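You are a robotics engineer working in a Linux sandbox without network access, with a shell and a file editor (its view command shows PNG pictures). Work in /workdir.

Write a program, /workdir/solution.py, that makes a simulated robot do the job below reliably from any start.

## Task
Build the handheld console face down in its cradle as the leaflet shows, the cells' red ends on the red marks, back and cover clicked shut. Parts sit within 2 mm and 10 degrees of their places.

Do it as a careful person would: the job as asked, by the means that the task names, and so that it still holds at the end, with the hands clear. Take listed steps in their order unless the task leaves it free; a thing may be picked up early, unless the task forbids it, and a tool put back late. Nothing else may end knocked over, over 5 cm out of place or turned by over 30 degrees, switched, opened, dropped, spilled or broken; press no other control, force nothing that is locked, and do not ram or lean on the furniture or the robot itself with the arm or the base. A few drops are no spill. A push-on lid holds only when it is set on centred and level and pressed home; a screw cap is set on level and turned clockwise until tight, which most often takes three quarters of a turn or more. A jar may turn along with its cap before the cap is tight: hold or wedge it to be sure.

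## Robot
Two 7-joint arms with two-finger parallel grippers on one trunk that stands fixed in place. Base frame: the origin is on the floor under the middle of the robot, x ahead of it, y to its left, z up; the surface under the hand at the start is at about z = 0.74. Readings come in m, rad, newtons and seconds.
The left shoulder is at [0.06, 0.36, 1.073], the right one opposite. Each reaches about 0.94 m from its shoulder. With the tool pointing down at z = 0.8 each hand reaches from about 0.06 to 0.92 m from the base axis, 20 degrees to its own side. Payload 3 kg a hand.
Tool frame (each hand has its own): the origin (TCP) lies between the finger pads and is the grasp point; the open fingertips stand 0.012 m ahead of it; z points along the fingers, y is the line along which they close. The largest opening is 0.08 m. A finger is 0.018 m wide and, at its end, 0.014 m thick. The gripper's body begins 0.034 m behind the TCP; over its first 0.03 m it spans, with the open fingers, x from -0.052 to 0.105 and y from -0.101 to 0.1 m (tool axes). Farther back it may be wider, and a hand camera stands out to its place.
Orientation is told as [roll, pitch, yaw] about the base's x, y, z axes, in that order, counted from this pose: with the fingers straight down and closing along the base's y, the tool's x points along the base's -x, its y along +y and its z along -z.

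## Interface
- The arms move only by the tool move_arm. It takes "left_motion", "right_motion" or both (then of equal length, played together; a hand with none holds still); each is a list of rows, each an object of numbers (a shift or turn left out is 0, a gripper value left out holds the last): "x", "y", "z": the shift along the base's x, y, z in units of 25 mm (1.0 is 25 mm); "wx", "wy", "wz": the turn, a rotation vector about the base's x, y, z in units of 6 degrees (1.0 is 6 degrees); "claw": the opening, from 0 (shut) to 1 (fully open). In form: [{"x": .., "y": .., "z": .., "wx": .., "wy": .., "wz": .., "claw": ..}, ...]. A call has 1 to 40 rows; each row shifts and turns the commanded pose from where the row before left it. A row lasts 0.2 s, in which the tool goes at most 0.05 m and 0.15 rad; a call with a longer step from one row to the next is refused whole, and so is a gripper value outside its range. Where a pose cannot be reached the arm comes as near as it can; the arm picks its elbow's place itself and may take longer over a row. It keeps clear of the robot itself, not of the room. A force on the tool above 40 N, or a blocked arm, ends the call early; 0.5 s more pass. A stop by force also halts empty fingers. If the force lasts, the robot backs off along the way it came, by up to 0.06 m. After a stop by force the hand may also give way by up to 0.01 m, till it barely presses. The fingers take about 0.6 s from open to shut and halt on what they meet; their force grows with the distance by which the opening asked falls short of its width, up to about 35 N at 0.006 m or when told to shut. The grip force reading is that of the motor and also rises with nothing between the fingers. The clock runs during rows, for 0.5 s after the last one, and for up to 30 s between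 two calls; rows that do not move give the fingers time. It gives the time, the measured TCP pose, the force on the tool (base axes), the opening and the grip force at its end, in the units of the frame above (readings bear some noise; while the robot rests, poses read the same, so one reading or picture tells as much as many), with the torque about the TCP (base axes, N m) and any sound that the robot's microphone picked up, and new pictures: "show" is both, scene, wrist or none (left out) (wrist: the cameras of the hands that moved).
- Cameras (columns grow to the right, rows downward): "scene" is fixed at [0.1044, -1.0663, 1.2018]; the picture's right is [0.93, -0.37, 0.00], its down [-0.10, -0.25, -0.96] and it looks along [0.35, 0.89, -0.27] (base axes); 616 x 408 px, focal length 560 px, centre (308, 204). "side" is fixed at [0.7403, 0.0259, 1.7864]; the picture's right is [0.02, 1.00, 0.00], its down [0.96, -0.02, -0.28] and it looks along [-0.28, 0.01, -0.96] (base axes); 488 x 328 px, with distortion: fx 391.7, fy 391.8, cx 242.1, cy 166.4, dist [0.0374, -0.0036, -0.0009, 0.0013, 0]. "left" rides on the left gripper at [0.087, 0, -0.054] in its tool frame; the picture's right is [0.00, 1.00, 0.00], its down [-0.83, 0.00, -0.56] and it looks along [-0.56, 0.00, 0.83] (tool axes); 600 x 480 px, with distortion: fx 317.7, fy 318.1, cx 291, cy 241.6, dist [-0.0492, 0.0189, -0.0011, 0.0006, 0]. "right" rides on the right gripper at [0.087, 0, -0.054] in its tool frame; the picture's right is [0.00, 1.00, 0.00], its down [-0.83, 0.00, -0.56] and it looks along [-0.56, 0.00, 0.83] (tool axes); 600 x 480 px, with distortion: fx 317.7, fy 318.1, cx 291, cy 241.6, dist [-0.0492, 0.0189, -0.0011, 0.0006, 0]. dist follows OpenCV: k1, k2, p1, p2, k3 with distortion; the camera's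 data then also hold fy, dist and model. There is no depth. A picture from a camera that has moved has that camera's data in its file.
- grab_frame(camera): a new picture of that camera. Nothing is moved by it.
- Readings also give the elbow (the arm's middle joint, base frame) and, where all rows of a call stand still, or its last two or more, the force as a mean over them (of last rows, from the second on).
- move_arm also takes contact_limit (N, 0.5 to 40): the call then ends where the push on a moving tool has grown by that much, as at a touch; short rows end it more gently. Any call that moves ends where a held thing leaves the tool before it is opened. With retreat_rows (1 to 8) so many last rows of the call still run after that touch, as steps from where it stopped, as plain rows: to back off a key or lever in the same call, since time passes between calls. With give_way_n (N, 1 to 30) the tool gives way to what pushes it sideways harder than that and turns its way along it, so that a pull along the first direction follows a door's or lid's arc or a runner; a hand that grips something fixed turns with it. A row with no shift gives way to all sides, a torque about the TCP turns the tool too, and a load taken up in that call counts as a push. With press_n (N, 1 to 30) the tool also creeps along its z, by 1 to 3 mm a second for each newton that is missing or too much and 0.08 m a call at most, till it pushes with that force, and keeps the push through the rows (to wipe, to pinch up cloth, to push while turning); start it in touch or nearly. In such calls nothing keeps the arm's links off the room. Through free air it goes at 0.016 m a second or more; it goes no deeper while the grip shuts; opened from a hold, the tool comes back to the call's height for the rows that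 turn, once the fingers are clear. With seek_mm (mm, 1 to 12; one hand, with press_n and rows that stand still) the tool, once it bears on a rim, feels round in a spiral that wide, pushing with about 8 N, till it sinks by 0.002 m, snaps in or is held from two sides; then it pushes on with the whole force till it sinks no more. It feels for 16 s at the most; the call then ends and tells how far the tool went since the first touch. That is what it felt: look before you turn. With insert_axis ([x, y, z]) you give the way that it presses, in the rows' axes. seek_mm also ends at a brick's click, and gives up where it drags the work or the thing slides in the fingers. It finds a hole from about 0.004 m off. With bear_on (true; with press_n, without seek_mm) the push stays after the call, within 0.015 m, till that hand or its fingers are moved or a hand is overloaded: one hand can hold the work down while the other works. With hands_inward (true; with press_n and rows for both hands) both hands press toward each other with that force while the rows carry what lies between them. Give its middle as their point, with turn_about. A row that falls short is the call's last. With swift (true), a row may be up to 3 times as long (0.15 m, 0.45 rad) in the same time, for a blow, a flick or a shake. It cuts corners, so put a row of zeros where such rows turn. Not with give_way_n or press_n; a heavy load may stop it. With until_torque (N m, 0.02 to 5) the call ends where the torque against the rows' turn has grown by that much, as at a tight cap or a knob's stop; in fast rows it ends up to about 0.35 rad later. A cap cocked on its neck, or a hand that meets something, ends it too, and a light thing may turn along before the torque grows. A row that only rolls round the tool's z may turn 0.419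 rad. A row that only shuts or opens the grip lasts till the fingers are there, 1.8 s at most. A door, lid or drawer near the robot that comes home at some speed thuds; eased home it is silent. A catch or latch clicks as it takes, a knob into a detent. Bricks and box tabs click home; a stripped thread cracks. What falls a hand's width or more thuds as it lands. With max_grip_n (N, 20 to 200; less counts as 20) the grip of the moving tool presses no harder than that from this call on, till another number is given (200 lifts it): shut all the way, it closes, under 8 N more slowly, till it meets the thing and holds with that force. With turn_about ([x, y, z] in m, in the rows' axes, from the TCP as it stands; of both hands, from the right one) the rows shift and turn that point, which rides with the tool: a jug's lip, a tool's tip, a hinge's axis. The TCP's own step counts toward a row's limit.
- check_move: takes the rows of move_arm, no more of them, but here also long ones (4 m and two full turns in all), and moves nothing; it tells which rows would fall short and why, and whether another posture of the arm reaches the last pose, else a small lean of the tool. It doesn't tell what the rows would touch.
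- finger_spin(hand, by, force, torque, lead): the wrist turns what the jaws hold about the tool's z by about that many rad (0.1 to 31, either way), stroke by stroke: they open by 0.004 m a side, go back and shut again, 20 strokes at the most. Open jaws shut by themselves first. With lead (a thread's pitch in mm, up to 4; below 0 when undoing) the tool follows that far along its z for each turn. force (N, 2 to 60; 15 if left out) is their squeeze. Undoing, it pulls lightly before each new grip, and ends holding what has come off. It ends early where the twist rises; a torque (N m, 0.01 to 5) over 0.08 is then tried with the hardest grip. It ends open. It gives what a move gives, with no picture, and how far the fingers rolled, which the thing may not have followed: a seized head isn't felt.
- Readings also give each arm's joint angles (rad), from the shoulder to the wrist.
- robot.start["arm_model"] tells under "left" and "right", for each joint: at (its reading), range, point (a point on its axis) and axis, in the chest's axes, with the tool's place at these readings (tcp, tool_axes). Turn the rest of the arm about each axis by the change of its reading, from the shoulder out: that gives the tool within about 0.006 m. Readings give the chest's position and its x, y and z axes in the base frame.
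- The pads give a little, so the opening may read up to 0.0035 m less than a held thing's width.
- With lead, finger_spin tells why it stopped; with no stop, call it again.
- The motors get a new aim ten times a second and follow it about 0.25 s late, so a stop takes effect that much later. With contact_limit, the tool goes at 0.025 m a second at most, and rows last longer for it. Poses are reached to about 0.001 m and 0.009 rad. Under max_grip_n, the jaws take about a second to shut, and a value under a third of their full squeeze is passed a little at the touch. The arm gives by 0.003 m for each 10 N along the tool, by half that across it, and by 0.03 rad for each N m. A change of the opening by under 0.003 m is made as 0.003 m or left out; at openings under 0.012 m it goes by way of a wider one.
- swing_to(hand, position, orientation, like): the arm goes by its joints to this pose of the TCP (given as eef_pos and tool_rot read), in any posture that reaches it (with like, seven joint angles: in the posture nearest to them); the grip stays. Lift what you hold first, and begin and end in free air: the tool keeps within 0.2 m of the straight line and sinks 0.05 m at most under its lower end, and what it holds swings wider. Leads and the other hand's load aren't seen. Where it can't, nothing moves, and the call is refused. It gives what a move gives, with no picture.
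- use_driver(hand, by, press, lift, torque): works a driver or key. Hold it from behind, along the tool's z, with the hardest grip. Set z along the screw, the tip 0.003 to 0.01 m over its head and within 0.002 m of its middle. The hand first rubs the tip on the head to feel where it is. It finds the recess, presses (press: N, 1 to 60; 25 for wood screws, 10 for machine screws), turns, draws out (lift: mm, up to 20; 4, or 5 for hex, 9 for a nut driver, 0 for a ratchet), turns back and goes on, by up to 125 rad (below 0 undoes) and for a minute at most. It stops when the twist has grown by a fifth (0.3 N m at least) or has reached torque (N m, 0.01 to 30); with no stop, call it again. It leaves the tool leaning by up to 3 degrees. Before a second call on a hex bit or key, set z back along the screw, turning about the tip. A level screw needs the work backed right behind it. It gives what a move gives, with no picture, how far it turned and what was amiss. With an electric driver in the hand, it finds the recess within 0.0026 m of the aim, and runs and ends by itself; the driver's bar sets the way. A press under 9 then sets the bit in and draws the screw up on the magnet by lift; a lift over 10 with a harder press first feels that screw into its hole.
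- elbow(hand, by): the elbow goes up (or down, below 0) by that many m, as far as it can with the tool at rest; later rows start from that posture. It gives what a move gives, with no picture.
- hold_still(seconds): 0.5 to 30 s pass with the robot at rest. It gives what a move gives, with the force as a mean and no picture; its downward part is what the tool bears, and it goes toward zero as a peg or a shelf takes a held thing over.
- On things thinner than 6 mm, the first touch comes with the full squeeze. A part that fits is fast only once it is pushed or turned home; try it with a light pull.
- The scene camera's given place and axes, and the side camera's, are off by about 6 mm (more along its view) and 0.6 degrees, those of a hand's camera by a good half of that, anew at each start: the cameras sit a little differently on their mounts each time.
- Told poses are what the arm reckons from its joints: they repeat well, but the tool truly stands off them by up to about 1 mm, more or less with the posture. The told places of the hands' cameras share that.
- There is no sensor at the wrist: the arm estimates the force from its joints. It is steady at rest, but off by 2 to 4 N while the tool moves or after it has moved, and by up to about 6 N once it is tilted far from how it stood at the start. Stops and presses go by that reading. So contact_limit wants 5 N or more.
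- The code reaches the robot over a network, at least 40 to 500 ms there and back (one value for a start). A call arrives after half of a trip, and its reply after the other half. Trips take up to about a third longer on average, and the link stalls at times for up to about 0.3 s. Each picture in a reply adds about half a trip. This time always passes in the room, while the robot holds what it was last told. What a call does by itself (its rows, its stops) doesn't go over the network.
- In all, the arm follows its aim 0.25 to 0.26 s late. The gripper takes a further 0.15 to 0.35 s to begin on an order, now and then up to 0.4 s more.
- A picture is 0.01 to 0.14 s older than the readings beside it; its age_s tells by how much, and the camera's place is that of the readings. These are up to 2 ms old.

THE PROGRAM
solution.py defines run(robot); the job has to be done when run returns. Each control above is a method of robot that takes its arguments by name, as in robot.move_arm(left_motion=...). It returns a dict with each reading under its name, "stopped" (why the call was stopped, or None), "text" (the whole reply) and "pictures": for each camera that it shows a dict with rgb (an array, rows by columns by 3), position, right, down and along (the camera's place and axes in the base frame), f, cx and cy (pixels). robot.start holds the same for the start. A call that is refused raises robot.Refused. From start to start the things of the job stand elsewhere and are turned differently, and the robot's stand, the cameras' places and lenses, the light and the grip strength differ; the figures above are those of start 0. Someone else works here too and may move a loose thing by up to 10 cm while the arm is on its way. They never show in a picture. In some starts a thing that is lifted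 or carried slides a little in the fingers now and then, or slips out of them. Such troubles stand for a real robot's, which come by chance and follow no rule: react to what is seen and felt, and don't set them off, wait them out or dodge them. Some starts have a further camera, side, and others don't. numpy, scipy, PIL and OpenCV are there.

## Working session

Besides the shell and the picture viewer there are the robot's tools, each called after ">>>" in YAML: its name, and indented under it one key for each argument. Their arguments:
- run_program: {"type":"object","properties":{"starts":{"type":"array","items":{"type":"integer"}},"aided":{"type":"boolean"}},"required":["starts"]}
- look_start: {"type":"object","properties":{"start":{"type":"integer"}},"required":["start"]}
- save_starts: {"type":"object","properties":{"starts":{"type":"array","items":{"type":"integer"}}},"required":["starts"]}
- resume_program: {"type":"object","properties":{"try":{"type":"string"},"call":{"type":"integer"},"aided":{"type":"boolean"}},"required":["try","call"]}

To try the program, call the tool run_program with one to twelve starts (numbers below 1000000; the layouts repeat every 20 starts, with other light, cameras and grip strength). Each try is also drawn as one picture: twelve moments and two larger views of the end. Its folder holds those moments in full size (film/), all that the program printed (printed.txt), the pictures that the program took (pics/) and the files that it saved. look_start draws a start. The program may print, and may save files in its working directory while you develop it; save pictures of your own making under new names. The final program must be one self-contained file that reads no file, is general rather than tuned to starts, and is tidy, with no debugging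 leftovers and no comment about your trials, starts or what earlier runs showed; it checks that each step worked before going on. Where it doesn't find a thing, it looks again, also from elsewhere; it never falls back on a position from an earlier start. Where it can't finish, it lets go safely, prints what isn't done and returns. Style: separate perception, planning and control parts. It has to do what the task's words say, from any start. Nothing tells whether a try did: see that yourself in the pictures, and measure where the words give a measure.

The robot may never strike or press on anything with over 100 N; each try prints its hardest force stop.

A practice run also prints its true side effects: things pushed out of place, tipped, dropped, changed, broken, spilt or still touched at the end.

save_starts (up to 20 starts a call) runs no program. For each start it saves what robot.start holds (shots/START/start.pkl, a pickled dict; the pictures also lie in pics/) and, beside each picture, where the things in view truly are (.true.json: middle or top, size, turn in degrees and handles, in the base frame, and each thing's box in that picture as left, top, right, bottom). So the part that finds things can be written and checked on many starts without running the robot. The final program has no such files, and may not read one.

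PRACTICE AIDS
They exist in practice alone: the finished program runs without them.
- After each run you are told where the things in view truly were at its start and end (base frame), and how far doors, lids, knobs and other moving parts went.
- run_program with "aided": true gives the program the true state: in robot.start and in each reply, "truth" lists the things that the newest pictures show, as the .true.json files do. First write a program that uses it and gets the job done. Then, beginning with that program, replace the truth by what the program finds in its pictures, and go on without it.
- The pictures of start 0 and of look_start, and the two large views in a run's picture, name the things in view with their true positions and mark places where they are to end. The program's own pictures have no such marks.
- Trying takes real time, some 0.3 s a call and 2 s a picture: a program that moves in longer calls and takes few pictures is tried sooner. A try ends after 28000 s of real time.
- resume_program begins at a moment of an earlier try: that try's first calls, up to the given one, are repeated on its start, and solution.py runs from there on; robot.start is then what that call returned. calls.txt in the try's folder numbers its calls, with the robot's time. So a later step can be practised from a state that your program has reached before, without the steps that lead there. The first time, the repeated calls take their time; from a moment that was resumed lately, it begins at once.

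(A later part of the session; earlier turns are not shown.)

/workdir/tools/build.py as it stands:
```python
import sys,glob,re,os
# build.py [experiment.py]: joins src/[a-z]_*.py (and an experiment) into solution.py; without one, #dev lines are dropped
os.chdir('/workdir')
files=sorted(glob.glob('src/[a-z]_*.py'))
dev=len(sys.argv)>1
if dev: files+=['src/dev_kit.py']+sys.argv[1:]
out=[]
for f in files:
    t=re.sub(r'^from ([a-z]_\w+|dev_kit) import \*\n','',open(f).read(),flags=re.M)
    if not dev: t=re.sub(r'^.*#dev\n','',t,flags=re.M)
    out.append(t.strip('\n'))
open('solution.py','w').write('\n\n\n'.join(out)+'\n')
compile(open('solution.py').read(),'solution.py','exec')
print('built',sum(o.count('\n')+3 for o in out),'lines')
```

```bash
cd /workdir; cp -r src /tmp/src_047; python3 tools/build.py; sed -n 1,460p solution.py
```

```text
built 2155 lines
from collections import namedtuple
from copy import copy
from functools import cached_property, lru_cache
from itertools import islice, product

import cv2
import numpy as np
from scipy.spatial import ConvexHull
from scipy.spatial.transform import Rotation

# ======================================================================
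# Geometry. Lengths are in mm, angles in degrees, poses are 4 x 4 matrices.
# ======================================================================

EX, EY, EZ = np.eye(3)


def unit(v):
    return v / np.linalg.norm(v, axis=-1, keepdims=True)


def frame(position=(0, 0, 0), axes=np.eye(3)):
    pose = np.eye(4)
    pose[:3, :3], pose[:3, 3] = axes, position
    return pose


def turn(axis, degrees):
    return frame(axes=Rotation.from_rotvec(np.radians(degrees) * np.asarray(axis, float)).as_matrix())


def level(x, y, z, yaw=0.0):
    return frame((x, y, z)) @ turn(EZ, yaw)


def inverse(pose):
    return frame(-pose[:3, :3].T @ pose[:3, 3], pose[:3, :3].T)


def carry(pose, points):
    return np.asarray(points, float) @ pose[:3, :3].T + pose[:3, 3]


def shifted(pose, by):
    return frame(pose[:3, 3] + by, pose[:3, :3])


def nudged(pose, twist):
    """The pose shifted by twist[:3] and turned about its own origin by twist[3:] (rad)."""
    return frame(pose[:3, 3] + twist[:3], Rotation.from_rotvec(twist[3:]).as_matrix() @ pose[:3, :3])


def twist_between(a, b):
    return np.r_[b[:3, 3] - a[:3, 3], Rotation.from_matrix(b[:3, :3] @ a[:3, :3].T).as_rotvec()]


def gap_between(a, b):
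    """Distance and angle from one pose to another."""
    twist = twist_between(a, b)
    return np.linalg.norm(twist[:3]), np.degrees(np.linalg.norm(twist[3:]))


def yaw_of(pose):
    return np.degrees(np.arctan2(pose[1, 0] - pose[0, 1], pose[0, 0] + pose[1, 1]))


def tilt_of(pose):
    return np.degrees(np.arccos(np.clip(pose[2, 2], -1, 1)))


def wrap(degrees):
    return (degrees + 180) % 360 - 180


class Solid:
    """A box, or a cylinder round its z. Its role is 'body', 'hole' or 'print'."""

    def __init__(self, pose, half, is_round=False, role='body'):
        self.pose, self.half, self.is_round, self.role = pose, np.array(half, float), is_round, role

    def moved(self, pose):
        return Solid(pose @ self.pose, self.half, self.is_round, self.role)

    def distance(self, points):
        """Signed distance of points from the surface, below zero inside."""
        p = (points - self.pose[:3, 3]) @ self.pose[:3, :3]
        if self.is_round:
            q = np.stack([np.hypot(p[..., 0], p[..., 1]) - self.half[0], abs(p[..., 2]) - self.half[2]], -1)
        else:
            q = abs(p) - self.half
        return np.linalg.norm(np.maximum(q, 0), axis=-1) + np.minimum(q.max(-1), 0)

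    def pierce(self, starts, rays, margin):
        """How far along each ray it enters and leaves the solid, grown by the margin."""
        starts = (starts - self.pose[:3, 3]) @ self.pose[:3, :3]
        rays = rays @ self.pose[:3, :3] + 1e-7
        half = self.half + margin
        a, b = (-half - starts) / rays, (half - starts) / rays
        enter, leave = np.minimum(a, b).max(-1), np.maximum(a, b).min(-1)
        if self.is_round:
            starts, rays = starts[..., :2], rays[..., :2]
            square = (rays ** 2).sum(-1)
            middle = -(rays * starts).sum(-1) / square
            root = np.sqrt(np.maximum(middle ** 2 - ((starts ** 2).sum(-1) - half[0] ** 2) / square, 0))
            enter, leave = np.maximum(enter, middle - root), np.minimum(leave, middle + root)
        return enter, leave

    def hides(self, points, eye, margin=-0.08):
        """Which of the points have this solid between themselves and the eye."""
        enter, leave = self.pierce(eye, points - eye, margin)
        return (enter < leave) & (enter < 1) & (leave > 0)

    def edges(self, step):
        """Points along the edges, each with the normals of the two faces that meet there."""
        rows = []
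        ends = (-1, 1) if self.role == 'body' else (1,)
        if self.is_round:
            count = max(12, int(2 * np.pi * self.half[0] / step))
            angle = np.arange(count) * 2 * np.pi / count
            out = np.c_[np.cos(angle), np.sin(angle), 0 * angle]
            for s in ends:
                rows.append(np.stack([out * self.half[0] + s * self.half[2] * EZ, out, 0 * out + s * EZ], 1))
        else:
            axes = np.eye(3)
            for i, j, k in ((0, 1, 2), (1, 0, 2), (2, 0, 1))[:3 if self.role == 'body' else 2]:
                count = max(1, int(round(2 * self.half[i] / step)))
                line = ((np.arange(count) + 0.5) * 2 / count - 1)[:, None] * self.half[i] * axes[i]
                for sj in (-1, 1):
                    for sk in ends if k == 2 else (-1, 1):
                        a, b = sj * axes[j], sk * axes[k]
                        rows.append(np.stack([line + (a + b) * self.half, 0 * line + a, 0 * line + b], 1))
        rows = np.concatenate(rows) @ self.pose[:3, :3].T
        return rows[:, 0] + self.pose[:3, 3], rows[:, 1], rows[:, 2]

    def limbs(self, eye, step):
        """The two outline lines of a cylinder's side, as points and tangents."""
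        e = (eye - self.pose[:3, 3]) @ self.pose[:3, :3]
        spread = np.arccos(min(1.0, self.half[0] / max(np.hypot(e[0], e[1]), 1e-6)))
        count = max(1, int(round(2 * self.half[2] / step)))
        line = ((np.arange(count) + 0.5) * 2 / count - 1)[:, None] * self.half[2] * EZ
        angles = np.arctan2(e[1], e[0]) + np.array([-spread, spread])
        points = np.concatenate([line + self.half[0] * np.array([np.cos(a), np.sin(a), 0]) for a in angles])
        return carry(self.pose, points), np.tile(self.pose[:3, 2], (len(points), 1))

    def skin(self, step):
        """Points spread over the surface."""
        grid = np.stack(np.meshgrid(*[np.linspace(-h, h, int(2 * h / step) + 2) for h in self.half]), -1)
        points = grid.reshape(-1, 3)
        points = points[(abs(points) > self.half - 1e-6).any(1)]
        if self.is_round:
            points[:, :2] *= (abs(points[:, :2]).max(1) / (np.hypot(*points[:, :2].T) + 1e-9))[:, None]
        return carry(self.pose, points)


def box(x, y, z, role='body'):
    """A box from its ranges; a single number r stands for (-r, r)."""
    low, high = np.array([sorted(r) if np.ndim(r) else (-r, r) for r in (x, y, z)], float).T
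    return Solid(frame((low + high) / 2), (high - low) / 2, role=role)


def disc(x, y, radius, z, role='body'):
    return Solid(frame((x, y, (z[0] + z[1]) / 2)), (radius, radius, abs(z[1] - z[0]) / 2), True, role)


def rounded_block(x, y, height, radius):
    """The solids of a block whose upper and upright edges are rounded."""
    x, y, z = x - radius, y - radius, height - radius
    solids = [box(x + radius, y, (0, z)), box(x, y + radius, (0, z)), box(x, y, (0, height))]
    for s in (-1, 1):
        solids += [disc(s * x, -z, radius, (-y, y)).moved(turn(EX, -90)), disc(-z, s * y, radius, (-x, x)).moved(turn(EY, 90)),
                   disc(s * x, y, radius, (0, z)), disc(s * x, -y, radius, (0, z))]
    return solids


class Shape:
    """A rigid thing made of solids, with the points on its edges that a camera can follow."""

    def __init__(self, solids, step=1.0):
        self.solids, self.step = solids, step
        self.bodies = [s for s in solids if s.role == 'body']
        points, tangents = [], []
        for solid in solids:
            p, a, b = solid.edges(step)
            filled = sum(self.contains(p + 0.1 * (i * a + j * b)).astype(int) for i in (-1, 1) for j in (-1, 1))
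            real = filled == 2 if solid.role == 'print' else filled % 2 == 1
            points.append(p[real])
            tangents.append(np.cross(a, b)[real])
        self.points, self.tangents = np.concatenate(points), np.concatenate(tangents)
        self.skin = np.concatenate([s.skin(2 * step) for s in self.bodies])
        self.hull = self.skin[ConvexHull(self.skin).vertices]
        self.radius = np.linalg.norm(self.hull - (self.hull.min(0) + self.hull.max(0)) / 2, axis=1).max()

    def contains(self, points):
        inside = np.any([s.distance(points) < 0 for s in self.bodies], 0)
        for solid in self.solids:
            if solid.role == 'hole':
                inside &= solid.distance(points) > 0
        return inside

    def placed(self, pose):
        return [s.moved(pose) for s in self.bodies]

    def squeezed(self, direction, share):
        """The shape with a share of its size along one of its axes."""
        scale = 1 - (1 - share) * np.round(direction) ** 2
        return Shape([Solid(frame(s.pose[:3, 3] * scale), s.half * (1 if s.is_round else scale), s.is_round, s.role)
                      for s in self.solids], self.step)

    def seen_edges(self, eye):
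        """The edge points and tangents that an eye (in the shape's axes) sees."""
        limbs = [s.limbs(eye, self.step) for s in self.bodies if s.is_round]
        points = np.concatenate([self.points] + [p for p, _ in limbs])
        tangents = np.concatenate([self.tangents] + [t for _, t in limbs])
        seen = ~np.any([s.hides(points, eye) for s in self.bodies], 0)
        return points[seen], tangents[seen]


# ======================================================================
# The kit and its bench. Each part is drawn as it lies in the finished console,
# with its origin in the middle of its underside; x points to the shoulder keys.
# Seats and fixtures are told from the middle of the front shell's underside.
# ======================================================================

SIDES = (-1, 1)
TABLE, BOARD = -20.0, -6.0
PROJECT_BOARD = box((-185, 125), 360, (TABLE, BOARD))
LEAFLET = box((0, 200), 210, (0, 330)).moved(frame((124, 0, TABLE)) @ turn(EY, 30.3))
BEYOND_TABLE = box((-3000, -248), 3000, (TABLE, TABLE + 1))
CRADLE = ([box((40.5 * s, 51.3 * s), 14, (BOARD, 8.6)) for s in SIDES]
          + [box(14, (80.8 * s, 91.3 * s), (BOARD, 8.6)) for s in SIDES])
FIXTURES = [box(1500, 1500, (TABLE - 20, TABLE)), PROJECT_BOARD, LEAFLET] + CRADLE


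def front_shell_solids():
    solids = [box(40, 80, (0, 2.5)), box((-12, 28), 29, (0, 2.5), 'print'),
              box((-40, -37.5), 80, (0, 13.5)), box((37.5, 40), 40.5, (0, 13.5)),
              box((-12, 20), (-70, -38), (0, 6)), box((-10.5, 19.5), (38, 70), (0, 6)), box((-33, -21), 17, (0, 6)),
              box((-7.9, 15.9), (-58.4, -49.6), (-1, 6), 'hole'), box((-0.4, 8.4), (-65.9, -42.1), (-1, 6), 'hole'),
              disc(-2, 46, 5.3, (-1, 6), 'hole'), disc(11, 62, 5.3, (-1, 6), 'hole'),
              disc(-24.5, 55, 11.5, (0, 6)), disc(-24.5, 55, 9.4, (2.5, 6), 'hole')]
    for s in SIDES:
        solids += [box(40, (77.5 * s, 80 * s), (0, 13.5)), box((37.5, 40), (67.5 * s, 80 * s), (0, 13.5)),
                   box((-29.9, -24.1), (3.1 * s, 12.9 * s), (-1, 6), 'hole'), disc(25.6, 70 * s, 2.55, (0, 13.5)),
                   box((-12, 28), (31.4 * s, 33.3 * s), (0, 6)), box((-16.4, -14.4), (20 * s, 30 * s), (0, 6)),
                   box((30.4, 32.5), (20 * s, 30 * s), (0, 6)), box((31.3, 33.5), (44 * s, 64 * s), (0, 8)),
                   box((34.3, 36.9), (20 * s, 34 * s), (0, 16.8)), box((-36.9, -34.3), (20 * s, 34 * s), (0, 16.8)),
                   box(8, (74.3 * s, 76.9 * s), (0, 16.8))]
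    for y in (30, -60):
        solids += [disc(-25, y, 4, (0, 13.5)), disc(-25, y, 2, (0, 20))]
    for x, y in ((-6.5, 64), (15.5, 44), (-8.5, -41.5), (16.5, -66.5)):
        solids += [disc(x, y, 2.7, (0, 8.2)), disc(x, y, 1.5, (0, 12.6))]
    return solids


FRONT_SHELL = Shape(front_shell_solids(), 1.5)
SHELL_OUTLINE = Shape(FRONT_SHELL.solids[:3] + [box(40, (77.5 * s, 80 * s), (0, 13.5)) for s in SIDES], 2)


def back_shell_solids():
    solids = rounded_block(40, 80, 12, 3.2) + [box((25.2, 34.8), 29.8, (0, 12), 'print'), box(1, 22, (0, 18.5))]
    for s in SIDES:
        solids += [box(18.8, (27.2 * s, 29 * s), (0, 22)), box((-4 * s, -14 * s), (12 * s, 24 * s), (0, 12), 'print')]
        solids += [box((17 * t, 18.8 * t), (10 * s, 29 * s), (0, 22)) for t in SIDES]
    return solids


LETTERING = box((-20, -4), (-70, -42), (26, 26.3))


def pad_solids(holes, domes):
    return ([box(16.5, 17, (0, 2))] + [disc(x, y, 1.9, (-1, 2), 'hole') for x, y in holes]
            + [disc(x, y, 3.3, (0, 4)) for x, y in domes] + [disc(x, y, 1.9, (0, 4), 'print') for x, y in domes])


class Hold:
    """Two opposite faces of a part that the fingers can pinch.

    The faces lie `width` apart round `middle`; `half` is their half length and half height. The angles are those of
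    the closing line from the part's y; without any, it runs along the part's z. The fingertips overlap the faces by
    `bites` (least, most); a thin flange that is bitten deeply catches in the pads' grooves. A soft sheet is only
    squeezed a little, and the fingertips may graze what it lies on.
    """

    def __init__(self, width, middle, half, angles, bites, slides=(0,), soft=False):
        self.width, self.half, self.slides = width, np.array(half), slides
        self.soft = soft
        self.closing, self.graze = (width - 2.5, 1.6) if soft else (0.0, 0.0)
        self.from_above = angles is not None
        self.angles = [angle + flip for angle in (angles if self.from_above else [0]) for flip in (0, 180)]
        self.base = frame(middle) @ turn(EX, 0 if self.from_above else 90)
        self.bite, self.extra = bites[0], bites[1] - bites[0]
        self.spots = [k * self.half * (self.half == max(half)) for k in (0, -0.55, 0.55, -1, 1)[:5 if max(half) > 8 else 1]]


class Part:
    """A part of the kit. `ways` are its turns that look and fit alike; `colours` tells the least share of each.

    One that clicks `lodges` so high over its seat till it is pushed. At its middle, where that is done, it is `crown` high.
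    """

    def __init__(self, name, colours, solids, seat, ways, holds, marks=(), lodges=0.0, crown=None):
        self.name, self.colours, self.seat, self.ways, self.holds, self.marks = name, colours, seat, ways, holds, marks
        self.lodges, self.soft = lodges, holds[0].soft
        self.shape = Shape(solids, 0.8 if max(s.half.max() for s in solids) < 20 else 1.5)
        low, high = self.shape.hull.min(0), self.shape.hull.max(0)
        self.size = np.r_[high[:2] - low[:2], high[2]]
        self.middle, self.crown = self.size[2] / 2 * EZ, crown or self.size[2]
        self.skin = np.r_[self.shape.skin, self.shape.hull[self.shape.hull[:, 2] < low[2] + 0.01] * (1, 1, 0)]
        self.steadiness = 1.0 if self.size[:2].min() > 30 else 0.1

    @cached_property
    def nips(self):
        """Shallow holds on each solid of the part, for where the fingers cannot get at its proper ones."""
        nips = []
        for solid in self.shape.bodies:
            x, y, z = solid.half
            across = [(2 * x, (1, z), range(0, 180, 15))] if solid.is_round else [(2 * y, (x, z), [0]), (2 * x, (y, z), [90])]
            for width, half, angles in across + [(2 * z, np.array([x, y]) * (0.7 if solid.is_round else 1), None)]:
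                if width < 72:
                    nips.append(Hold(width, (0, 0, 0), half, angles, (1.4, 4), soft=self.soft and width > 10))
                    nips[-1].base = solid.pose @ nips[-1].base
        return nips

    def angle_between(self, a, b):
        """The least turn from one lie of the part to another."""
        likeness = np.einsum('ij,wij->w', a[:3, :3], b[:3, :3] @ self.ways[:, :3, :3]).max()
        return np.degrees(np.arccos(np.clip((likeness - 1) / 2, -1, 1)))

    def upright(self, pose):
        """The same lie of the part, told in the way that leans least."""
        return max((pose @ way for way in self.ways), key=lambda p: round(p[2, 2], 6))


def turns(count, axis=EZ, height=0.0):
    return np.array([frame(height * EZ) @ turn(axis, 360 * k / count) @ frame(-height * EZ) for k in range(count)])


ROUND = turns(24)
ALL_ANGLES = np.arange(0, 180, 7.5)


def kit():
    """The parts in the leaflet's order. The small ones are drawn without the chamfer at their foot."""
    key = [disc(0, 0, 6.55, (8.2, 10)), disc(0, 0, 4.4, (0.5, 8.2))]
    cross = [disc(0, 0, 14, (8, 10)), box(11.3, 3.85, (1.2, 8)), box(3.85, 11.3, (1.2, 8))]
    shoulder = [box((-4.5, -1.7), 15.35, (1, 10)), box((-1.7, 4.5), 13, (1, 10)),
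                box((-2.2, -1.2), 13, (-5, -1), 'print').moved(turn(EX, 180))]
    strip = [box(4.55, 16.05, (8.7, 10)), box(2.5, (3.45, 12.5), (1, 8.7)), box(2.5, (-12.5, -3.45), (1, 8.7))]
    speaker = [disc(0, 0, 9, (0.5, 3)), disc(0, 0, 6.9, (3, 8))]
    screen = [box(22.1, 31.1, (0.4, 5.5)), box((5.1, 22.1), 11, (0, 5.5), 'print')]
    teal = pad_solids([(-11, 10), (11, -10)], [(6.5, 8), (-6.5, -8)])
    purple = pad_solids([(-12.5, 12.5), (12.5, -12.5)], [(8, 0), (-8, 0), (0, 8), (0, -8)])
    circuit = [box(31, 72, (0, 1.6)), box((5.4, 18.9), 27.8, (0, 8.6)),
               disc(-25, 30, 2.4, (-1, 1.6), 'hole'), disc(-25, -60, 2.4, (-1, 1.6), 'hole')]
    cover = rounded_block(22, 32, 18, 2.5) + [box(19.5, 29.5, (-5, 0), 'print').moved(turn(EX, 180))]
    cell = [s.moved(frame((0, 0, 7)) @ turn(EX, -90))
            for s in (disc(0, 0, 6.8, (-25, 23.8)), disc(0, 0, 2.5, (23.8, 25)), disc(0, 0, 6.8, (-25, 11), 'print'))]

    dark, yellow, banded = dict(black=0.3, grey=0), dict(yellow=0.3, orange=0), dict(black=0.3, red=0.06, grey=0)
    red_end = [('red', (0, 17, 7))]
    by_flange = [Hold(13, (0, 0, 9), (1, 1), ALL_ANGLES, (2.4, 3.4)), Hold(10, (0, 0, 5), (3.5, 3.5), None, (3, 6)),
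                 Hold(8.8, (0, 0, 4.35), (1, 3.85), ALL_ANGLES, (2.6, 5))]
    by_sides = [Hold(9, (0, 0, 5), (13, 5), [90], (3, 6)), Hold(31, (-3, 0, 5), (1.5, 5), [0], (4, 8)),
                Hold(26, (1.4, 0, 5), (3.1, 5), [0], (3, 5)), Hold(10, (0, 0, 5), (4.5, 13), None, (3.5, 7))]
    by_edges = [Hold(33, (0, 0, 1), (17, 1), [90], (2.4, 3.2), (0, -4, 4, -8, 8), soft=True),
                Hold(34, (0, 0, 1), (16.5, 1), [0], (2.4, 3.2), (0, -4, 4, -8, 8), soft=True)]
    by_ends = [Hold(50, (0, 0, 7), (2.5, 2.5), [0], (4, 5.5))]
    return [
        Part('blue key', dict(blue=0.3), key, level(-2, 46, -2), ROUND, by_flange),
        Part('red key', dict(red=0.3), key, level(11, 62, -2), ROUND, by_flange),
        Part('cross key', dark, cross, level(4, -54, -2), turns(4),
             [Hold(28, (0, 0, 9), (1, 1), ALL_ANGLES, (2.4, 3.4)), Hold(10, (0, 0, 5), (7, 7), None, (6, 10)),
              Hold(22.6, (0, 0, 4.6), (3.85, 3.4), [0, 90], (3, 6))]),
        Part('left shoulder key', dark, shoulder, level(38.5, 54, 2.7), turns(1), by_sides),
        Part('right shoulder key', dark, shoulder, level(38.5, -54, 2.7), turns(1), by_sides),
        Part('start key strip', dict(white=0.3, grey=0), strip, level(-27, 0, -2.5), turns(2),
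             [Hold(9, (0, 0, 9.25), (16, 0.75), [90], (2.4, 3.4)),
              Hold(32, (0, 0, 9.25), (4.5, 0.75), [0], (2.4, 3.4), (0, -5, 5)),
              Hold(10, (0, 0, 5), (2.5, 12.5), None, (3, 5)), Hold(25, (0, 0, 4.85), (2.5, 3.85), [0], (3, 6))]),
        Part('loudspeaker', dict(black=0.1, grey=0, white=0), speaker, level(-24.5, 55, 3.3), ROUND,
             [Hold(13.8, (0, 0, 5.5), (1, 2.5), ALL_ANGLES, (2.4, 4.2)),
              Hold(18, (0, 0, 1.5), (1, 1.5), ALL_ANGLES, (2.2, 4)), Hold(8, (0, 0, 4), (5.5, 5.5), None, (4, 8))]),
        Part('screen', dict(orange=0.04, tan=0, grey=0, white=0), screen, level(8, 0, 3.3), turns(1),
             [Hold(62, (0, 0, 2.75), (22, 2.75), [0], (2.6, 4.5), (0, -4.5, 4.5)),
              Hold(44, (0, 0, 2.75), (31, 2.75), [90], (2.6, 4.5))], [('orange', (13.6, 0, 5.5))]),
        Part('teal pad', dict(teal=0.3), teal, level(4.5, 54, 8.2), turns(2), by_edges),
        Part('purple pad', dict(purple=0.3), purple, level(4, -54, 8.2), turns(2), by_edges),
        Part('circuit board', dict(green=0.3), circuit, level(0, 0, 13.5), turns(1),
             [Hold(13.5, (12.15, 0, 5.1), (27.8, 3.5), [90], (4, 6)),
              Hold(55.6, (12.15, 0, 5.1), (6.75, 3.5), [0], (4, 6))]),
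        Part('back shell', yellow, back_shell_solids(), level(0, 0, 14.3), turns(1),
             [Hold(58, (0, 0, 17), (18, 5), [0], (6.5, 8.5))], lodges=1.2, crown=18.7),
        Part('near cell', banded, cell, level(-9, 0, 26.3), turns(72, EY, 7), by_ends, red_end, lodges=5.6),
        Part('far cell', banded, cell, level(9, 0, 26.3, 180), turns(72, EY, 7), by_ends, red_end, lodges=5.6),
        Part('cover', yellow, cover, level(0, 0, 26.1), turns(2),
             [Hold(44, (0, 0, 9), (32, 9), [90], (10, 13)), Hold(64, (0, 0, 9), (22, 9), [0], (10, 13))],
             lodges=1.2)]


# ======================================================================
# The hand, in the tool's axes.
# ======================================================================

DOWN = np.diag([-1.0, 1.0, -1.0, 1.0])
TIP = 12.2
FINGER_HALF, FINGER_THICK, FULL_OPENING = 8.75, 14.5, 80.0
LENS = frame((87, 0, -54)) @ turn(EY, -34.2) @ turn(EZ, 90)
PALM = [box(32, 101, (-100, -34)), box((-52, -32), 13, (-80, -40)), box((32, 99), 25, (-85, -47)),
        box((32, 108), 25, (-85, -62)), disc(0, 0, 65, (-160, -100)), disc(0, 0, 110, (-260, -175))]


def hand_pose(position, yaw=0.0, pitch=0.0):
    """Fingers down; at no yaw the camera is on the robot's side, and pitch raises it."""
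    return frame(position) @ turn(EZ, yaw) @ turn(EY, pitch) @ DOWN


def fingertips(inner, outer=None):
    """The room that the fingertips take while they go from one opening to another."""
    outer = inner if outer is None else outer
    return [box(FINGER_HALF, (s * inner / 2, s * (outer / 2 + FINGER_THICK)), (-5.6, TIP)) for s in SIDES]


def shanks(opening):
    return [box(10.5, (s * (opening / 2 + 8), s * (opening / 2 + 27)), (-34, -5.6)) for s in SIDES]


# ======================================================================
# Perception: fitting a shape's edges to pictures.
# ======================================================================

FAINT = 0.06


def sample(image, pixels, method=cv2.INTER_LINEAR):
    """The image's values at an array of pixel places, rows by columns by 2."""
    return cv2.remap(image, np.float32(pixels), None, method)


# The rays on which materials lie in log(R/G), log(B/G), with the board's mat as the origin.
PALETTE = dict(mat=[(-0.05, 0), (0.01, 0)], table=[(-0.25, -0.1), (-0.5, -0.14), (-2.5, -0.19)],
               grey=[(0.13, -0.06), (0.2, -0.13)], teal=[(-0.65, -0.07), (-2.5, -0.05)],
               blue=[(-0.02, 0.3), (-0.2, 0.5), (-1, 0.8)], purple=[(0.36, 0.25), (0.9, 1.1)],
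               red=[(0.6, -0.1), (2.5, -0.35)], yellow=[(0.37, -0.68), (0.55, -2.5)], tan=[(0.33, -0.3), (0.44, -0.52)],
               orange=[(0.56, -0.45), (0.8, -1.4)], green=[(-0.08, -0.27), (-1.3, -0.9)])
COLOURS = list(PALETTE) + ['black', 'white']


@lru_cache(maxsize=None)
def palette_chart():
    """The nearest material for each chroma, in steps of 0.01 from -2.5."""
    chart = np.zeros((len(PALETTE), 501, 501), np.uint8)
    for layer, ray in zip(chart, PALETTE.values()):
        cv2.polylines(layer, [np.int32(np.rint(np.array(ray) * 100 + 250))], False, 1)
    return np.argmin([cv2.distanceTransform(1 - layer, cv2.DIST_L2, 5) for layer in chart], 0).astype(np.uint8)


def share(labels, colours):
    return np.isin(labels, [COLOURS.index(name) for name in colours]).mean()
```

```bash
cd /workdir; sed -n 460,900p solution.py
```

```text
class View:
    """A picture from a hand's camera, with the hand as it stood."""

    def __init__(self, picture, hand, opening, mount, mat_colour):
        self.rgb, self.mat_colour = np.asarray(picture['rgb']), mat_colour
        self.smooth = cv2.GaussianBlur(self.rgb.astype(np.float32), (0, 0), 0.7)
        self.hand, self.opening, self.pose = hand, opening, hand @ mount
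        self.focal = np.array([picture['f'], picture.get('fy', picture['f'])])
        self.centre = np.array([picture['cx'], picture['cy']])
        self.distortion = np.array(picture.get('dist', np.zeros(5)), float)

    @property
    def eye(self):
        return self.pose[:3, 3]

    @property
    def fingers(self):
        return [s.moved(self.hand) for s in fingertips(self.opening) + shanks(self.opening)]

    def project(self, points):
        p = (points - self.eye) @ self.pose[:3, :3]
        flat = np.clip(p[..., :2] / np.maximum(p[..., 2:], 1.0), -2, 2)
        x, y = flat[..., 0], flat[..., 1]
        k1, k2, p1, p2, k3 = self.distortion
        r = x * x + y * y
        bent = [x * k + 2 * p1 * x * y + p2 * (r + 2 * x * x), y * k + 2 * p2 * x * y + p1 * (r + 2 * y * y)]
        return np.stack(bent, -1) * self.focal + self.centre

    def rays(self, pixels):
        flat = (np.atleast_2d(pixels) - self.centre) / self.focal
        flat = cv2.undistortPoints(flat[:, None], np.eye(3), self.distortion)[:, 0]
        return unit(np.c_[flat, np.ones(len(flat))] @ self.pose[:3, :3].T)

    def on_level(self, pixels, z):
        rays = self.rays(pixels)
        return self.eye + rays * ((z - self.eye[2]) / np.minimum(rays[:, 2:], -0.05))

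    def shows(self, pixels, margin=3):
        return ((pixels > margin) & (pixels < np.array(self.rgb.shape[1::-1]) - 1 - margin)).all(-1)

    def edges_of(self, shape, pose, blockers=()):
        """The shape's edge points and tangents (its own axes) that nothing hides from this camera."""
        points, tangents = shape.seen_edges(carry(inverse(pose), self.eye))
        placed = carry(pose, points)
        seen = self.shows(self.project(placed))
        for solid, margin in [(s, 0.3) for s in self.fingers] + [(s, -0.05) for s in blockers]:
            seen &= ~solid.hides(placed, self.eye, margin)
        return points[seen], tangents[seen]

    @cached_property
    def ray_grid(self):
        """The rays of every third pixel."""
        rows, columns = np.mgrid[1:self.rgb.shape[0]:3, 1:self.rgb.shape[1]:3]
        return self.rays(np.c_[columns.ravel(), rows.ravel()]).reshape(*rows.shape, 3)

    def covered(self, solids, margin, floor):
        """The pixels on which these solids, grown by the margin, lie in front of a floor at this height."""
        ends = self.eye + self.ray_grid * ((floor - self.eye[2]) / np.minimum(self.ray_grid[..., 2:], -0.05))
        mask = np.zeros(ends.shape[:2], bool)
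        for solid in solids:
            mask |= solid.hides(ends, self.eye, margin)
        return cv2.resize(np.float32(mask), self.rgb.shape[1::-1]) > 0.5

    @cached_property
    def labels(self):
        """Each pixel's place in COLOURS. Black and white are told by the light on the bench round about."""
        image = (cv2.GaussianBlur(self.smooth, (0, 0), 0.7) + 2) / self.mat_colour
        a, b = (np.clip(np.rint(np.log(image[..., k] / image[..., 1]) * 100 + 250), 0, 500).astype(int) for k in (0, 2))
        labels = palette_chart()[b, a]
        mat, table, grey = (labels == COLOURS.index(name) for name in ('mat', 'table', 'grey'))
        light, bench = image[..., 1] / np.where(table, 0.7, 1).astype(np.float32), np.float32(mat | table)
        shade = light / (cv2.blur(light * bench, (75, 75)) + 0.01) * (cv2.blur(bench, (75, 75)) + 0.01)
        labels[(mat | table) & (shade < 0.5) | grey & (shade < 0.72)] = COLOURS.index('black')
        labels[grey & (shade > 1.02)] = COLOURS.index('white')
        return labels

    def coloured(self, colours):
        return np.isin(self.labels, [COLOURS.index(name) for name in colours])

    @cached_property
    def ridges(self):
        """The picture's edges as ridges of one height and width, each with its direction as a doubled angle."""
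        image = cv2.GaussianBlur(self.smooth, (0, 0), 0.5)
        scale = 1 / (image.mean(2, keepdims=True) + 25)
        gy, gx = (np.gradient(image, axis=k) * scale for k in (0, 1))
        doubled = np.stack([(gx * gx - gy * gy).sum(2), (2 * gx * gy).sum(2)], -1)
        power, angle = np.linalg.norm(doubled, axis=2), np.arctan2(doubled[..., 1], doubled[..., 0]) / 2
        across, places = np.stack([np.cos(angle), np.sin(angle)], -1), np.indices(power.shape)[::-1].transpose(1, 2, 0)
        crest = (power >= sample(power, places + across)) & (power > sample(power, places - across))
        return 2.2 * cv2.GaussianBlur(doubled * (crest / (power + FAINT ** 2))[..., None].astype(np.float32), (0, 0), 0.9)

    def support(self, points, tangents):
        """How well an edge in the picture bears out each edge point (poses by points), from about 0 to 1."""
        pixels = self.project(points)
        x, y = np.moveaxis(unit(self.project(points + 0.1 * tangents) - pixels + 1e-12), -1, 0)
        return (sample(self.ridges, pixels) * np.stack([y * y - x * x, -2 * x * y], -1)).sum(-1)

    def find_edges(self, points, tangents, reach):
        """Looks across each edge point for the picture's edge, up to reach pixels away.

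        Gives its offset in pixels, its weight, and the pixels by which the point crosses the edge per mm.
        """
        pixels = self.project(points)
        along = unit(self.project(points + 0.1 * tangents) - pixels + 1e-12)
        across = np.c_[-along[:, 1], along[:, 0]]
        steps = np.arange(-reach - 1, reach + 1.01, 0.5)
        line = pixels[:, None] + steps[:, None] * across[:, None]
        profile = np.mean([sample(self.smooth, line + k * along[:, None], cv2.INTER_CUBIC) for k in (-1, 0, 1)], 0)
        slope = np.linalg.norm(profile[:, 2:] - profile[:, :-2], axis=2) / (profile.mean((1, 2))[:, None] + 25)
        before, here, after, steps = slope[:, :-2], slope[:, 1:-1], slope[:, 2:], steps[2:-2]
        score = ((here >= before) & (here > after)) * np.sqrt(abs(here)) * np.exp(-0.5 * (steps / (0.6 * reach)) ** 2)
        best = np.arange(len(points)), score.argmax(1)
        before, here, after = before[best], here[best], after[best]
        offset = steps[best[1]] + 0.25 * np.clip((before - after) / np.minimum(before - 2 * here + after, -1e-6), -1, 1)
        found = (score[best] > 0) & self.shows(pixels, reach + 2)
        weight = found * here ** 2 / (here ** 2 + FAINT ** 2) / (1 + (offset / (0.3 * reach)) ** 2) ** 2
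        gradient = np.stack([((self.project(points + 0.05 * e) - pixels) * across).sum(1) / 0.05 for e in np.eye(3)], 1)
        return offset, weight, gradient


def stiffness(spread, axes=np.eye(3)):
    """The weight of a belief in a pose, from its spread in mm and degrees along the given axes."""
    both = np.kron(np.eye(2), axes)
    return both @ np.diag((np.array(spread, float) * np.repeat([1, np.pi / 180], 3)) ** -2) @ both.T


def supports(views, shape, poses, blockers=()):
    """How well the pictures' edges bear out each of some poses that lie close together."""
    poses, totals, count = np.array(poses), np.zeros(len(poses)), 1
    for view in views:
        points, tangents = view.edges_of(shape, poses[len(poses) // 2], blockers)
        count += len(points)
        for batch in np.array_split(np.arange(len(poses)), 1 + len(poses) * len(points) // 20000) if len(points) else ():
            axes = poses[batch, :3, :3].transpose(0, 2, 1)
            totals[batch] += view.support(points @ axes + poses[batch, None, :3, 3], tangents @ axes).sum(1)
    return totals / count


def scan(views, shape, pose, directions, reach, step, blockers=()):
    """The best of the poses that are shifted from this one along the directions, and its support."""
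    run = np.arange(-int(reach / step), int(reach / step) + 1) * step
    poses = [shifted(pose, np.dot(amounts, directions)) for amounts in product(run, repeat=len(directions))]
    scores = supports(views, shape, poses, blockers)
    return poses[scores.argmax()], scores.max()


def fit(views, shape, pose, belief, reaches=(4, 3, 2, 2), blockers=(), believed=None):
    """The pose near the given one at which the shape's edges lie on the pictures', and its support."""
    believed = pose if believed is None else believed
    for turn_number, reach in enumerate(reaches):
        if turn_number % 2 == 0:
            edges = [(view, *view.edges_of(shape, pose, blockers)) for view in views]
        normal, pull = belief.copy(), belief @ twist_between(pose, believed)
        for view, points, tangents in edges:
            if len(points):
                points = carry(pose, points)
                offset, weight, gradient = view.find_edges(points, tangents @ pose[:3, :3].T, reach)
                rows = np.c_[gradient, np.cross(points - pose[:3, 3], gradient)]
                normal += rows.T @ (rows * weight[:, None])
                pull += rows.T @ (weight * offset)
        pose = nudged(pose, np.linalg.solve(normal, pull))
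    return pose, supports(views, shape, [pose], blockers)[0]


def calibrate(views, shape, pose, mount, reaches, height_spread=30.0):
    """Fits the level shape's pose and the camera's mount together; each view may be off a little by itself."""
    slop = np.array([twist_between(view.hand @ mount, view.pose) for view in views])
    for reach in reaches:
        normal = np.zeros((12 + slop.size,) * 2)
        pull = np.zeros(len(normal))
        normal[:6, :6] = stiffness((30, 30, height_spread, 0.002, 0.002, 30))
        normal[6:12, 6:12] = stiffness((5, 5, 5, 1, 1, 1))
        normal[12:, 12:] = np.kron(np.eye(len(views)), stiffness((0.15, 0.15, 0.15, 0.02, 0.02, 0.02)))
        pull[12:] = -normal[12:, 12:] @ slop.ravel()
        for i, view in enumerate(views):
            view.pose = nudged(view.hand @ mount, slop[i])
            points, tangents = view.edges_of(shape, pose)
            points = carry(pose, points)
            offset, weight, gradient = view.find_edges(points, tangents @ pose[:3, :3].T, reach)
            by_camera = -np.c_[gradient, np.cross(points - view.eye, gradient)]
            rows = np.zeros((len(points), len(normal)))
            rows[:, :6] = np.c_[gradient, np.cross(points - pose[:3, 3], gradient)]
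            rows[:, 6:12] = by_camera @ np.kron(np.eye(2), view.hand[:3, :3])
            rows[:, 12 + 6 * i:18 + 6 * i] = by_camera
            normal += 0.3 * rows.T @ (rows * weight[:, None])
            pull += 0.3 * rows.T @ (weight * offset)
        change = np.linalg.solve(normal, pull)
        pose, mount, slop = nudged(pose, change[:6]), nudged(mount, change[6:12]), slop + change[12:].reshape(-1, 6)
    for view in views:
        view.pose = view.hand @ mount
    return pose, mount


# ======================================================================
# Perception: finding the shell and the loose parts.
# ======================================================================


def yellowness(view):
    return (view.smooth[..., 0] - view.smooth[..., 2]) / (view.smooth.sum(2) + 20)


def spot_shell(view, height, yaws=range(-30, 31, 2)):
    """The likeness and rough pose of what looks most like the front shell: a lone yellow frame round a window."""
    cell, low = 2.0, np.array([250.0, -400, height + 6])
    places = low + cell * np.stack(np.mgrid[0:350, 0:400, 0:1], -1)[:, :, 0]
    plan = np.float32(sample(yellowness(view), view.project(places)) > 0.13)
    offsets = cell * np.stack(np.mgrid[-55:56, -55:56, 0:1], -1)[:, :, 0]
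    found = []
    for yaw in yaws:
        x, y, _ = np.moveaxis(carry(turn(EZ, -yaw), offsets), -1, 0)
        outside, window = np.maximum(abs(x) - 40, abs(y) - 80), (abs(x - 8) < 20) & (abs(y) < 29)
        zones = (((outside < 0) & ~window, 1), (window, -0.5), ((outside > 0) & (outside < 20), -1))
        scores = cv2.filter2D(plan, -1, np.float32(sum(sign * zone / zone.sum() for zone, sign in zones)))
        best = np.unravel_index(scores.argmax(), scores.shape)
        found.append((scores[best], level(*places[best][:2], height, yaw)))
    return max(found, key=lambda f: f[0])


def mat_colour(view, shell):
    """The colour of the board's mat round the shell, as this camera sees it."""
    pixels = view.project(carry(shell, [(x, y, BOARD) for x in (-80, -65, 65, 80) for y in range(-100, 101, 5)]))
    return np.median(sample(view.smooth, pixels[view.shows(pixels)][None])[0], 0)


def line_up(view, shell, rough):
    """Moves the view's camera so that its picture of the shell falls on the shell's supposed pose."""
    seen = shell
    if rough:
        plain = copy(view)
        plain.smooth = np.repeat(50 + 200 * yellowness(view)[..., None], 3, 2)
        seen = spot_shell(view, shell[2, 3], [yaw_of(shell)])[1]
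        seen = fit([plain], SHELL_OUTLINE, seen, stiffness((5, 5, 5, 0.2, 0.2, 2)), (12, 10, 8, 6, 4))[0]
    starts = [scan([view], FRONT_SHELL, shifted(seen, depth * unit(view.eye - seen[:3, 3])), view.pose[:3, :2].T, 3, 0.6)
              for depth in (-4, 0, 4)]
    fits = [fit([view], FRONT_SHELL, pose, stiffness((2, 2, 2, 0.3, 0.3, 1)), (3, 3, 2, 2)) for pose, _ in starts]
    view.pose = shell @ inverse(max(fits, key=lambda f: f[1])[0]) @ view.pose


def shell_and_mount(views, shell, mount):
    """The shell's pose and the camera's mount from pictures all round the shell, and the worst picture's support."""
    for attempt in range(4):
        for view in views:
            line_up(view, shell, rough=attempt == 0)
        shell, mount = calibrate(views, FRONT_SHELL, shell, mount, (2, 4, 3, 2, 2, 2))
        worst = min(supports([view], FRONT_SHELL, [shell])[0] for view in views)
        if attempt and worst > 0.4:
            break
    return shell, mount, worst


def brush_of(view, shell, width):
    """A round brush that is so many mm wide at the height of the shell."""
    pixels = max(3, int(width * view.focal[0] / (view.eye[2] - shell[2, 3]) / 2) * 2 + 1)
    return cv2.getStructuringElement(cv2.MORPH_ELLIPSE, (pixels, pixels))


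def thick(view, shell, mask, narrowest):
    """The mask without long stretches that are narrower than so many mm."""
    mask = cv2.morphologyEx(np.uint8(mask), cv2.MORPH_CLOSE, cv2.getStructuringElement(cv2.MORPH_CROSS, (3, 3)))
    brush = brush_of(view, shell, narrowest)
    return mask & cv2.dilate(cv2.morphologyEx(mask, cv2.MORPH_OPEN, brush), brush)


def outlines_in(mask):
    return [outline[:, 0] for outline in cv2.findContours(mask, cv2.RETR_EXTERNAL, cv2.CHAIN_APPROX_SIMPLE)[0]]


Spot = namedtuple('Spot', 'doubt middle outline cut')


class Bench:
    """What is known of the bench: where the cradle stands, how the front shell lies in the play that this leaves it,
    the parts seated in the shell, and boxes round the loose things."""

    def __init__(self, cradle):
        self.cradle, self.shell, self.seated, self.boxes = cradle, cradle, [], []

    def placed(self, solids):
        return [solid.moved(self.cradle) for solid in solids]

    def solids_of(self, parts):
        return [solid for part in parts for solid in part.shape.placed(self.shell @ part.seat)]

    def console(self):
        return FRONT_SHELL.placed(self.shell) + self.solids_of(self.seated)

    def fixed(self):
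        return self.placed(FIXTURES) + self.console()

    def blockers(self, place, radius):
        """The fixed things that may hide some of a part with this radius at this place."""
        return [solid for solid in self.placed([PROJECT_BOARD] + CRADLE) + self.console() if solid.distance(place) < radius + 25]

    def uppermost(self):
        """The shape of the shell that shows from above, its pose on the front shell, and the parts that lie on it."""
        for count, part in enumerate(self.seated, 1):
            if part.name == 'back shell':
                return part.shape, part.seat, self.seated[count:]
        return FRONT_SHELL, np.eye(4), self.seated

    def follow_shell(self, views, blockers):
        """Takes the shell's pose from these pictures; tells whether they show it in its cradle."""
        shape, seat, parts = self.uppermost()
        blockers, run = self.solids_of(parts) + blockers, np.arange(-1.5, 1.6, 0.5)
        poses = [self.cradle @ level(x, y, 0, yaw) @ seat for yaw, x, y in product(np.arange(-2.7, 2.8, 0.3), run, run)]
        pose, support = fit(views, shape, poses[supports(views, shape, poses, blockers).argmax()],
                            stiffness((1, 1, 0.7, 0.1, 0.1, 0.4)), (3, 3, 2, 2, 2, 2), blockers)
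        if support > 0.22:
            self.shell = pose @ inverse(seat)
        return support > 0.22

    def ground(self, point):
        """The height of the table or the board under a point, or roughly that of the console."""
        x, y, _ = carry(inverse(self.cradle), point)
        on_board = PROJECT_BOARD.distance(np.array([x, y, BOARD])) < 1
        console = max([6] + [carry(part.seat, part.middle)[2] for part in self.seated])
        return self.cradle[2, 3] + (console if self.on_console(point) else BOARD if on_board else TABLE)

    def rested(self, part, pose):
        """The pose set down on the table or the board, if it is very nearly there."""
        points = carry(pose, part.skin)
        lowest = points[points[:, 2].argmin()]
        gap = lowest[2] - self.ground(carry(pose, part.middle))
        flat = flattened(part, pose)[1] < 1
        return shifted(pose, -gap * EZ) if flat and abs(gap) < 3.5 and not self.on_console(lowest) else pose

    def on_console(self, point):
        return (abs(carry(inverse(self.cradle), point)[:2]) < (40, 80)).all()

    def off_console(self, point):
        return box(40, 80, (TABLE, 60)).moved(self.cradle).distance(point)

    def off_board(self, point):
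        return PROJECT_BOARD.distance(carry(inverse(self.cradle), point))

    def hidden(self, view, screens):
        """The pixels that show the fingers, the leaflet, what is beyond the table, or one of the screens."""
        return view.covered(view.fingers + self.placed([LEAFLET, BEYOND_TABLE]) + screens, 1.5, self.cradle[2, 3] + TABLE)

    def console_screens(self):
        large = [solid for solid in self.solids_of(self.seated) if solid.half.max() > 17]
        return [box(40, 80, (BOARD, 14)).moved(self.shell)] + self.placed(CRADLE) + large

    def backdrop(self, view, part):
        """The pixels of the shells, and those in which the cradle or the console has the part's colours."""
        def covered(solids, margin):
            grow = cv2.dilate if margin > 0 else cv2.erode
            mask = view.covered(solids, 0, self.cradle[2, 3] + TABLE)
            return grow(np.uint8(mask), brush_of(view, self.shell, 2 * abs(margin))) > 0

        shape, seat, parts = self.uppermost()
        plastic = FRONT_SHELL.placed(self.shell) + shape.placed(self.shell @ seat)
        dark = [solid.moved(self.shell @ seat) for solid in shape.solids if solid.role != 'body']
        like = [other for other in parts if other.colours.keys() & part.colours]
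        if 'yellow' in part.colours:
            shells, alike = np.False_, covered(plastic, 2.5) & ~covered(self.solids_of(parts), -3)
        else:
            unlike = dark * ('grey' not in part.colours) + self.solids_of(other for other in parts if other not in like)
            on_dark = covered(dark * ('grey' in part.colours), 1.5)
            stands_out = on_dark & view.coloured(part.colours.keys() - {'grey', 'black'})
            shells = covered(plastic, -2) & ~covered(unlike, 2) & ~stands_out
            alike = covered(self.solids_of(like), 1.5) | on_dark & ~stands_out
        return shells, alike | covered(self.placed(CRADLE), 2) & ~shells

    def strange_edges(self, view):
        """The pixels on clear edges that the cradle and the console do not account for."""
        shape, seat, parts = self.uppermost()
        solids = [s.moved(self.shell @ seat) for s in shape.solids] + self.solids_of(parts) + self.placed(CRADLE)
        points = np.concatenate([s.skin(1) if s.is_round else s.edges(1)[0] for s in solids] + [LETTERING.moved(self.shell).skin(1)])
        pixels = view.project(points[~np.any([s.hides(points, view.eye, -0.8) for s in shape.placed(self.shell @ seat)], 0)])
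        known = np.zeros(view.labels.shape, np.uint8)
        known[tuple(np.rint(pixels[view.shows(pixels)]).astype(int).T[::-1])] = 1
        return (np.linalg.norm(view.ridges, axis=2) > 0.5) & ~np.bool_(cv2.dilate(known, brush_of(view, self.shell, 4)))

    def patches(self, view, part, near_console):
        """Outlines round the pixels that show the part if anything does, and the pixels in which it would not show.

        On the shells it is whatever is not yellow; before things of its own colour, only its edges tell of it.
        """
        blind = self.hidden(view, [] if near_console else self.console_screens())
        blind[[0, -1]] = blind[:, [0, -1]] = True
        shells, alike = self.backdrop(view, part) if near_console else (False, blind)
        coloured = np.where(shells, ~view.coloured(['yellow', 'tan', 'orange']), view.coloured(part.colours)) & ~blind
        telling = view.coloured([name for name, least in part.colours.items() if least and name != 'black']) & coloured
        mask = thick(view, self.cradle, coloured & ~alike, 4.5) | thick(view, self.cradle, telling & ~alike, 0)
        if not near_console:
            return outlines_in(mask), blind
        edges = np.uint8(self.strange_edges(view) & alike) & cv2.erode(np.uint8(coloured), np.ones((5, 5)))
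        for outline in outlines_in(edges):
            if np.ptp(outline, axis=0).max() >= len(brush_of(view, self.shell, 5)):
                cv2.polylines(mask, [outline], True, 1)
        joined = coloured & (alike | shells) & np.bool_(cv2.dilate(mask, brush_of(view, self.shell, part.shape.radius)))
        groups = cv2.connectedComponents(mask | np.uint8(joined))[1] * mask
        return [cv2.convexHull(cv2.findNonZero(np.uint8(groups == k)))[:, 0] for k in np.unique(groups)[1:]], blind | alike

    def footprint(self, view, outline, height):
        """The level pose and the sides of the rectangle round an outline, for a thing seen at this height."""
        z = self.ground(view.on_level(outline.mean(0), self.cradle[2, 3])[0]) + height
        (x, y), sides, yaw = cv2.minAreaRect(np.float32(view.on_level(outline, z)[:, :2]))
        return level(x, y, z, yaw), np.array(sides) + 0.01

    def spots(self, view, part, near_console=False):
        """The patches of the picture that could be the part, the least doubtful first."""
        outlines, blind = self.patches(view, part, near_console)
        near_blind = cv2.dilate(np.uint8(blind), np.ones((9, 9))) > 0
        ground = COLOURS if near_console else ['mat', 'table', 'tan', 'black']
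        spots = []
        for outline in outlines:
            pose, sides = self.footprint(view, outline, 0.7 * part.size[2])
            ratios, cut = np.log(np.sort(sides) / np.sort(part.size)[1:]), near_blind[outline[:, 1], outline[:, 0]]
            if ratios.sum() > -1.8:
                patch = cv2.fillPoly(np.zeros(blind.shape, np.uint8), [outline], 1)
                inside, ring = view.labels[patch > 0], view.labels[cv2.dilate(patch, np.ones((9, 9))) > patch]
                doubt = (abs(ratios) * np.where(ratios < 0, (0.6, 1.0), (0.5, 1.5))).sum() + 0.3 * cut.any()
                doubt += sum(0.5 * max(0, 1 - share(inside, [name]) / least) for name, least in part.colours.items() if least)
                doubt += ('white' not in part.colours) * share(inside, ['white']) + 0.8 * max(0, 0.7 - share(ring, ground))
                spots.append(Spot(doubt + self.off_board(pose[:3, 3]) / 300, pose[:3, 3], outline, cut))
        return sorted(spots, key=lambda spot: spot.doubt)

    def spot_at(self, view, part, place, near_console):
        """The spot that shows the part at about this place, or None."""
        def miss(spot):
            return np.linalg.norm(view.on_level(view.project(spot.middle), place[2]) - place)

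        return min((spot for spot in self.spots(view, part, near_console) if miss(spot) < 12 + part.shape.radius / 2),
                   key=miss, default=None)

    def note(self, view, screens=()):
        """Renews the boxes round the compact things that a picture from above shows; the screens get none."""
        def plainly_shown(solid):
            corners = solid.skin(1000)
            return view.shows(view.project(corners)).all() and not any(f.hides(corners, view.eye).any() for f in view.fingers)

        self.boxes = [solid for solid in self.boxes if not plainly_shown(solid)
                      and all(solid.distance(screen.pose[:3, 3]) > 0 for screen in screens)]
        mask = ~(view.coloured(['mat', 'table']) | self.hidden(view, self.console_screens() + list(screens)))
        for outline in outlines_in(thick(view, self.cradle, mask, 7.5)):
            pose, sides = self.footprint(view, outline, 6)
```

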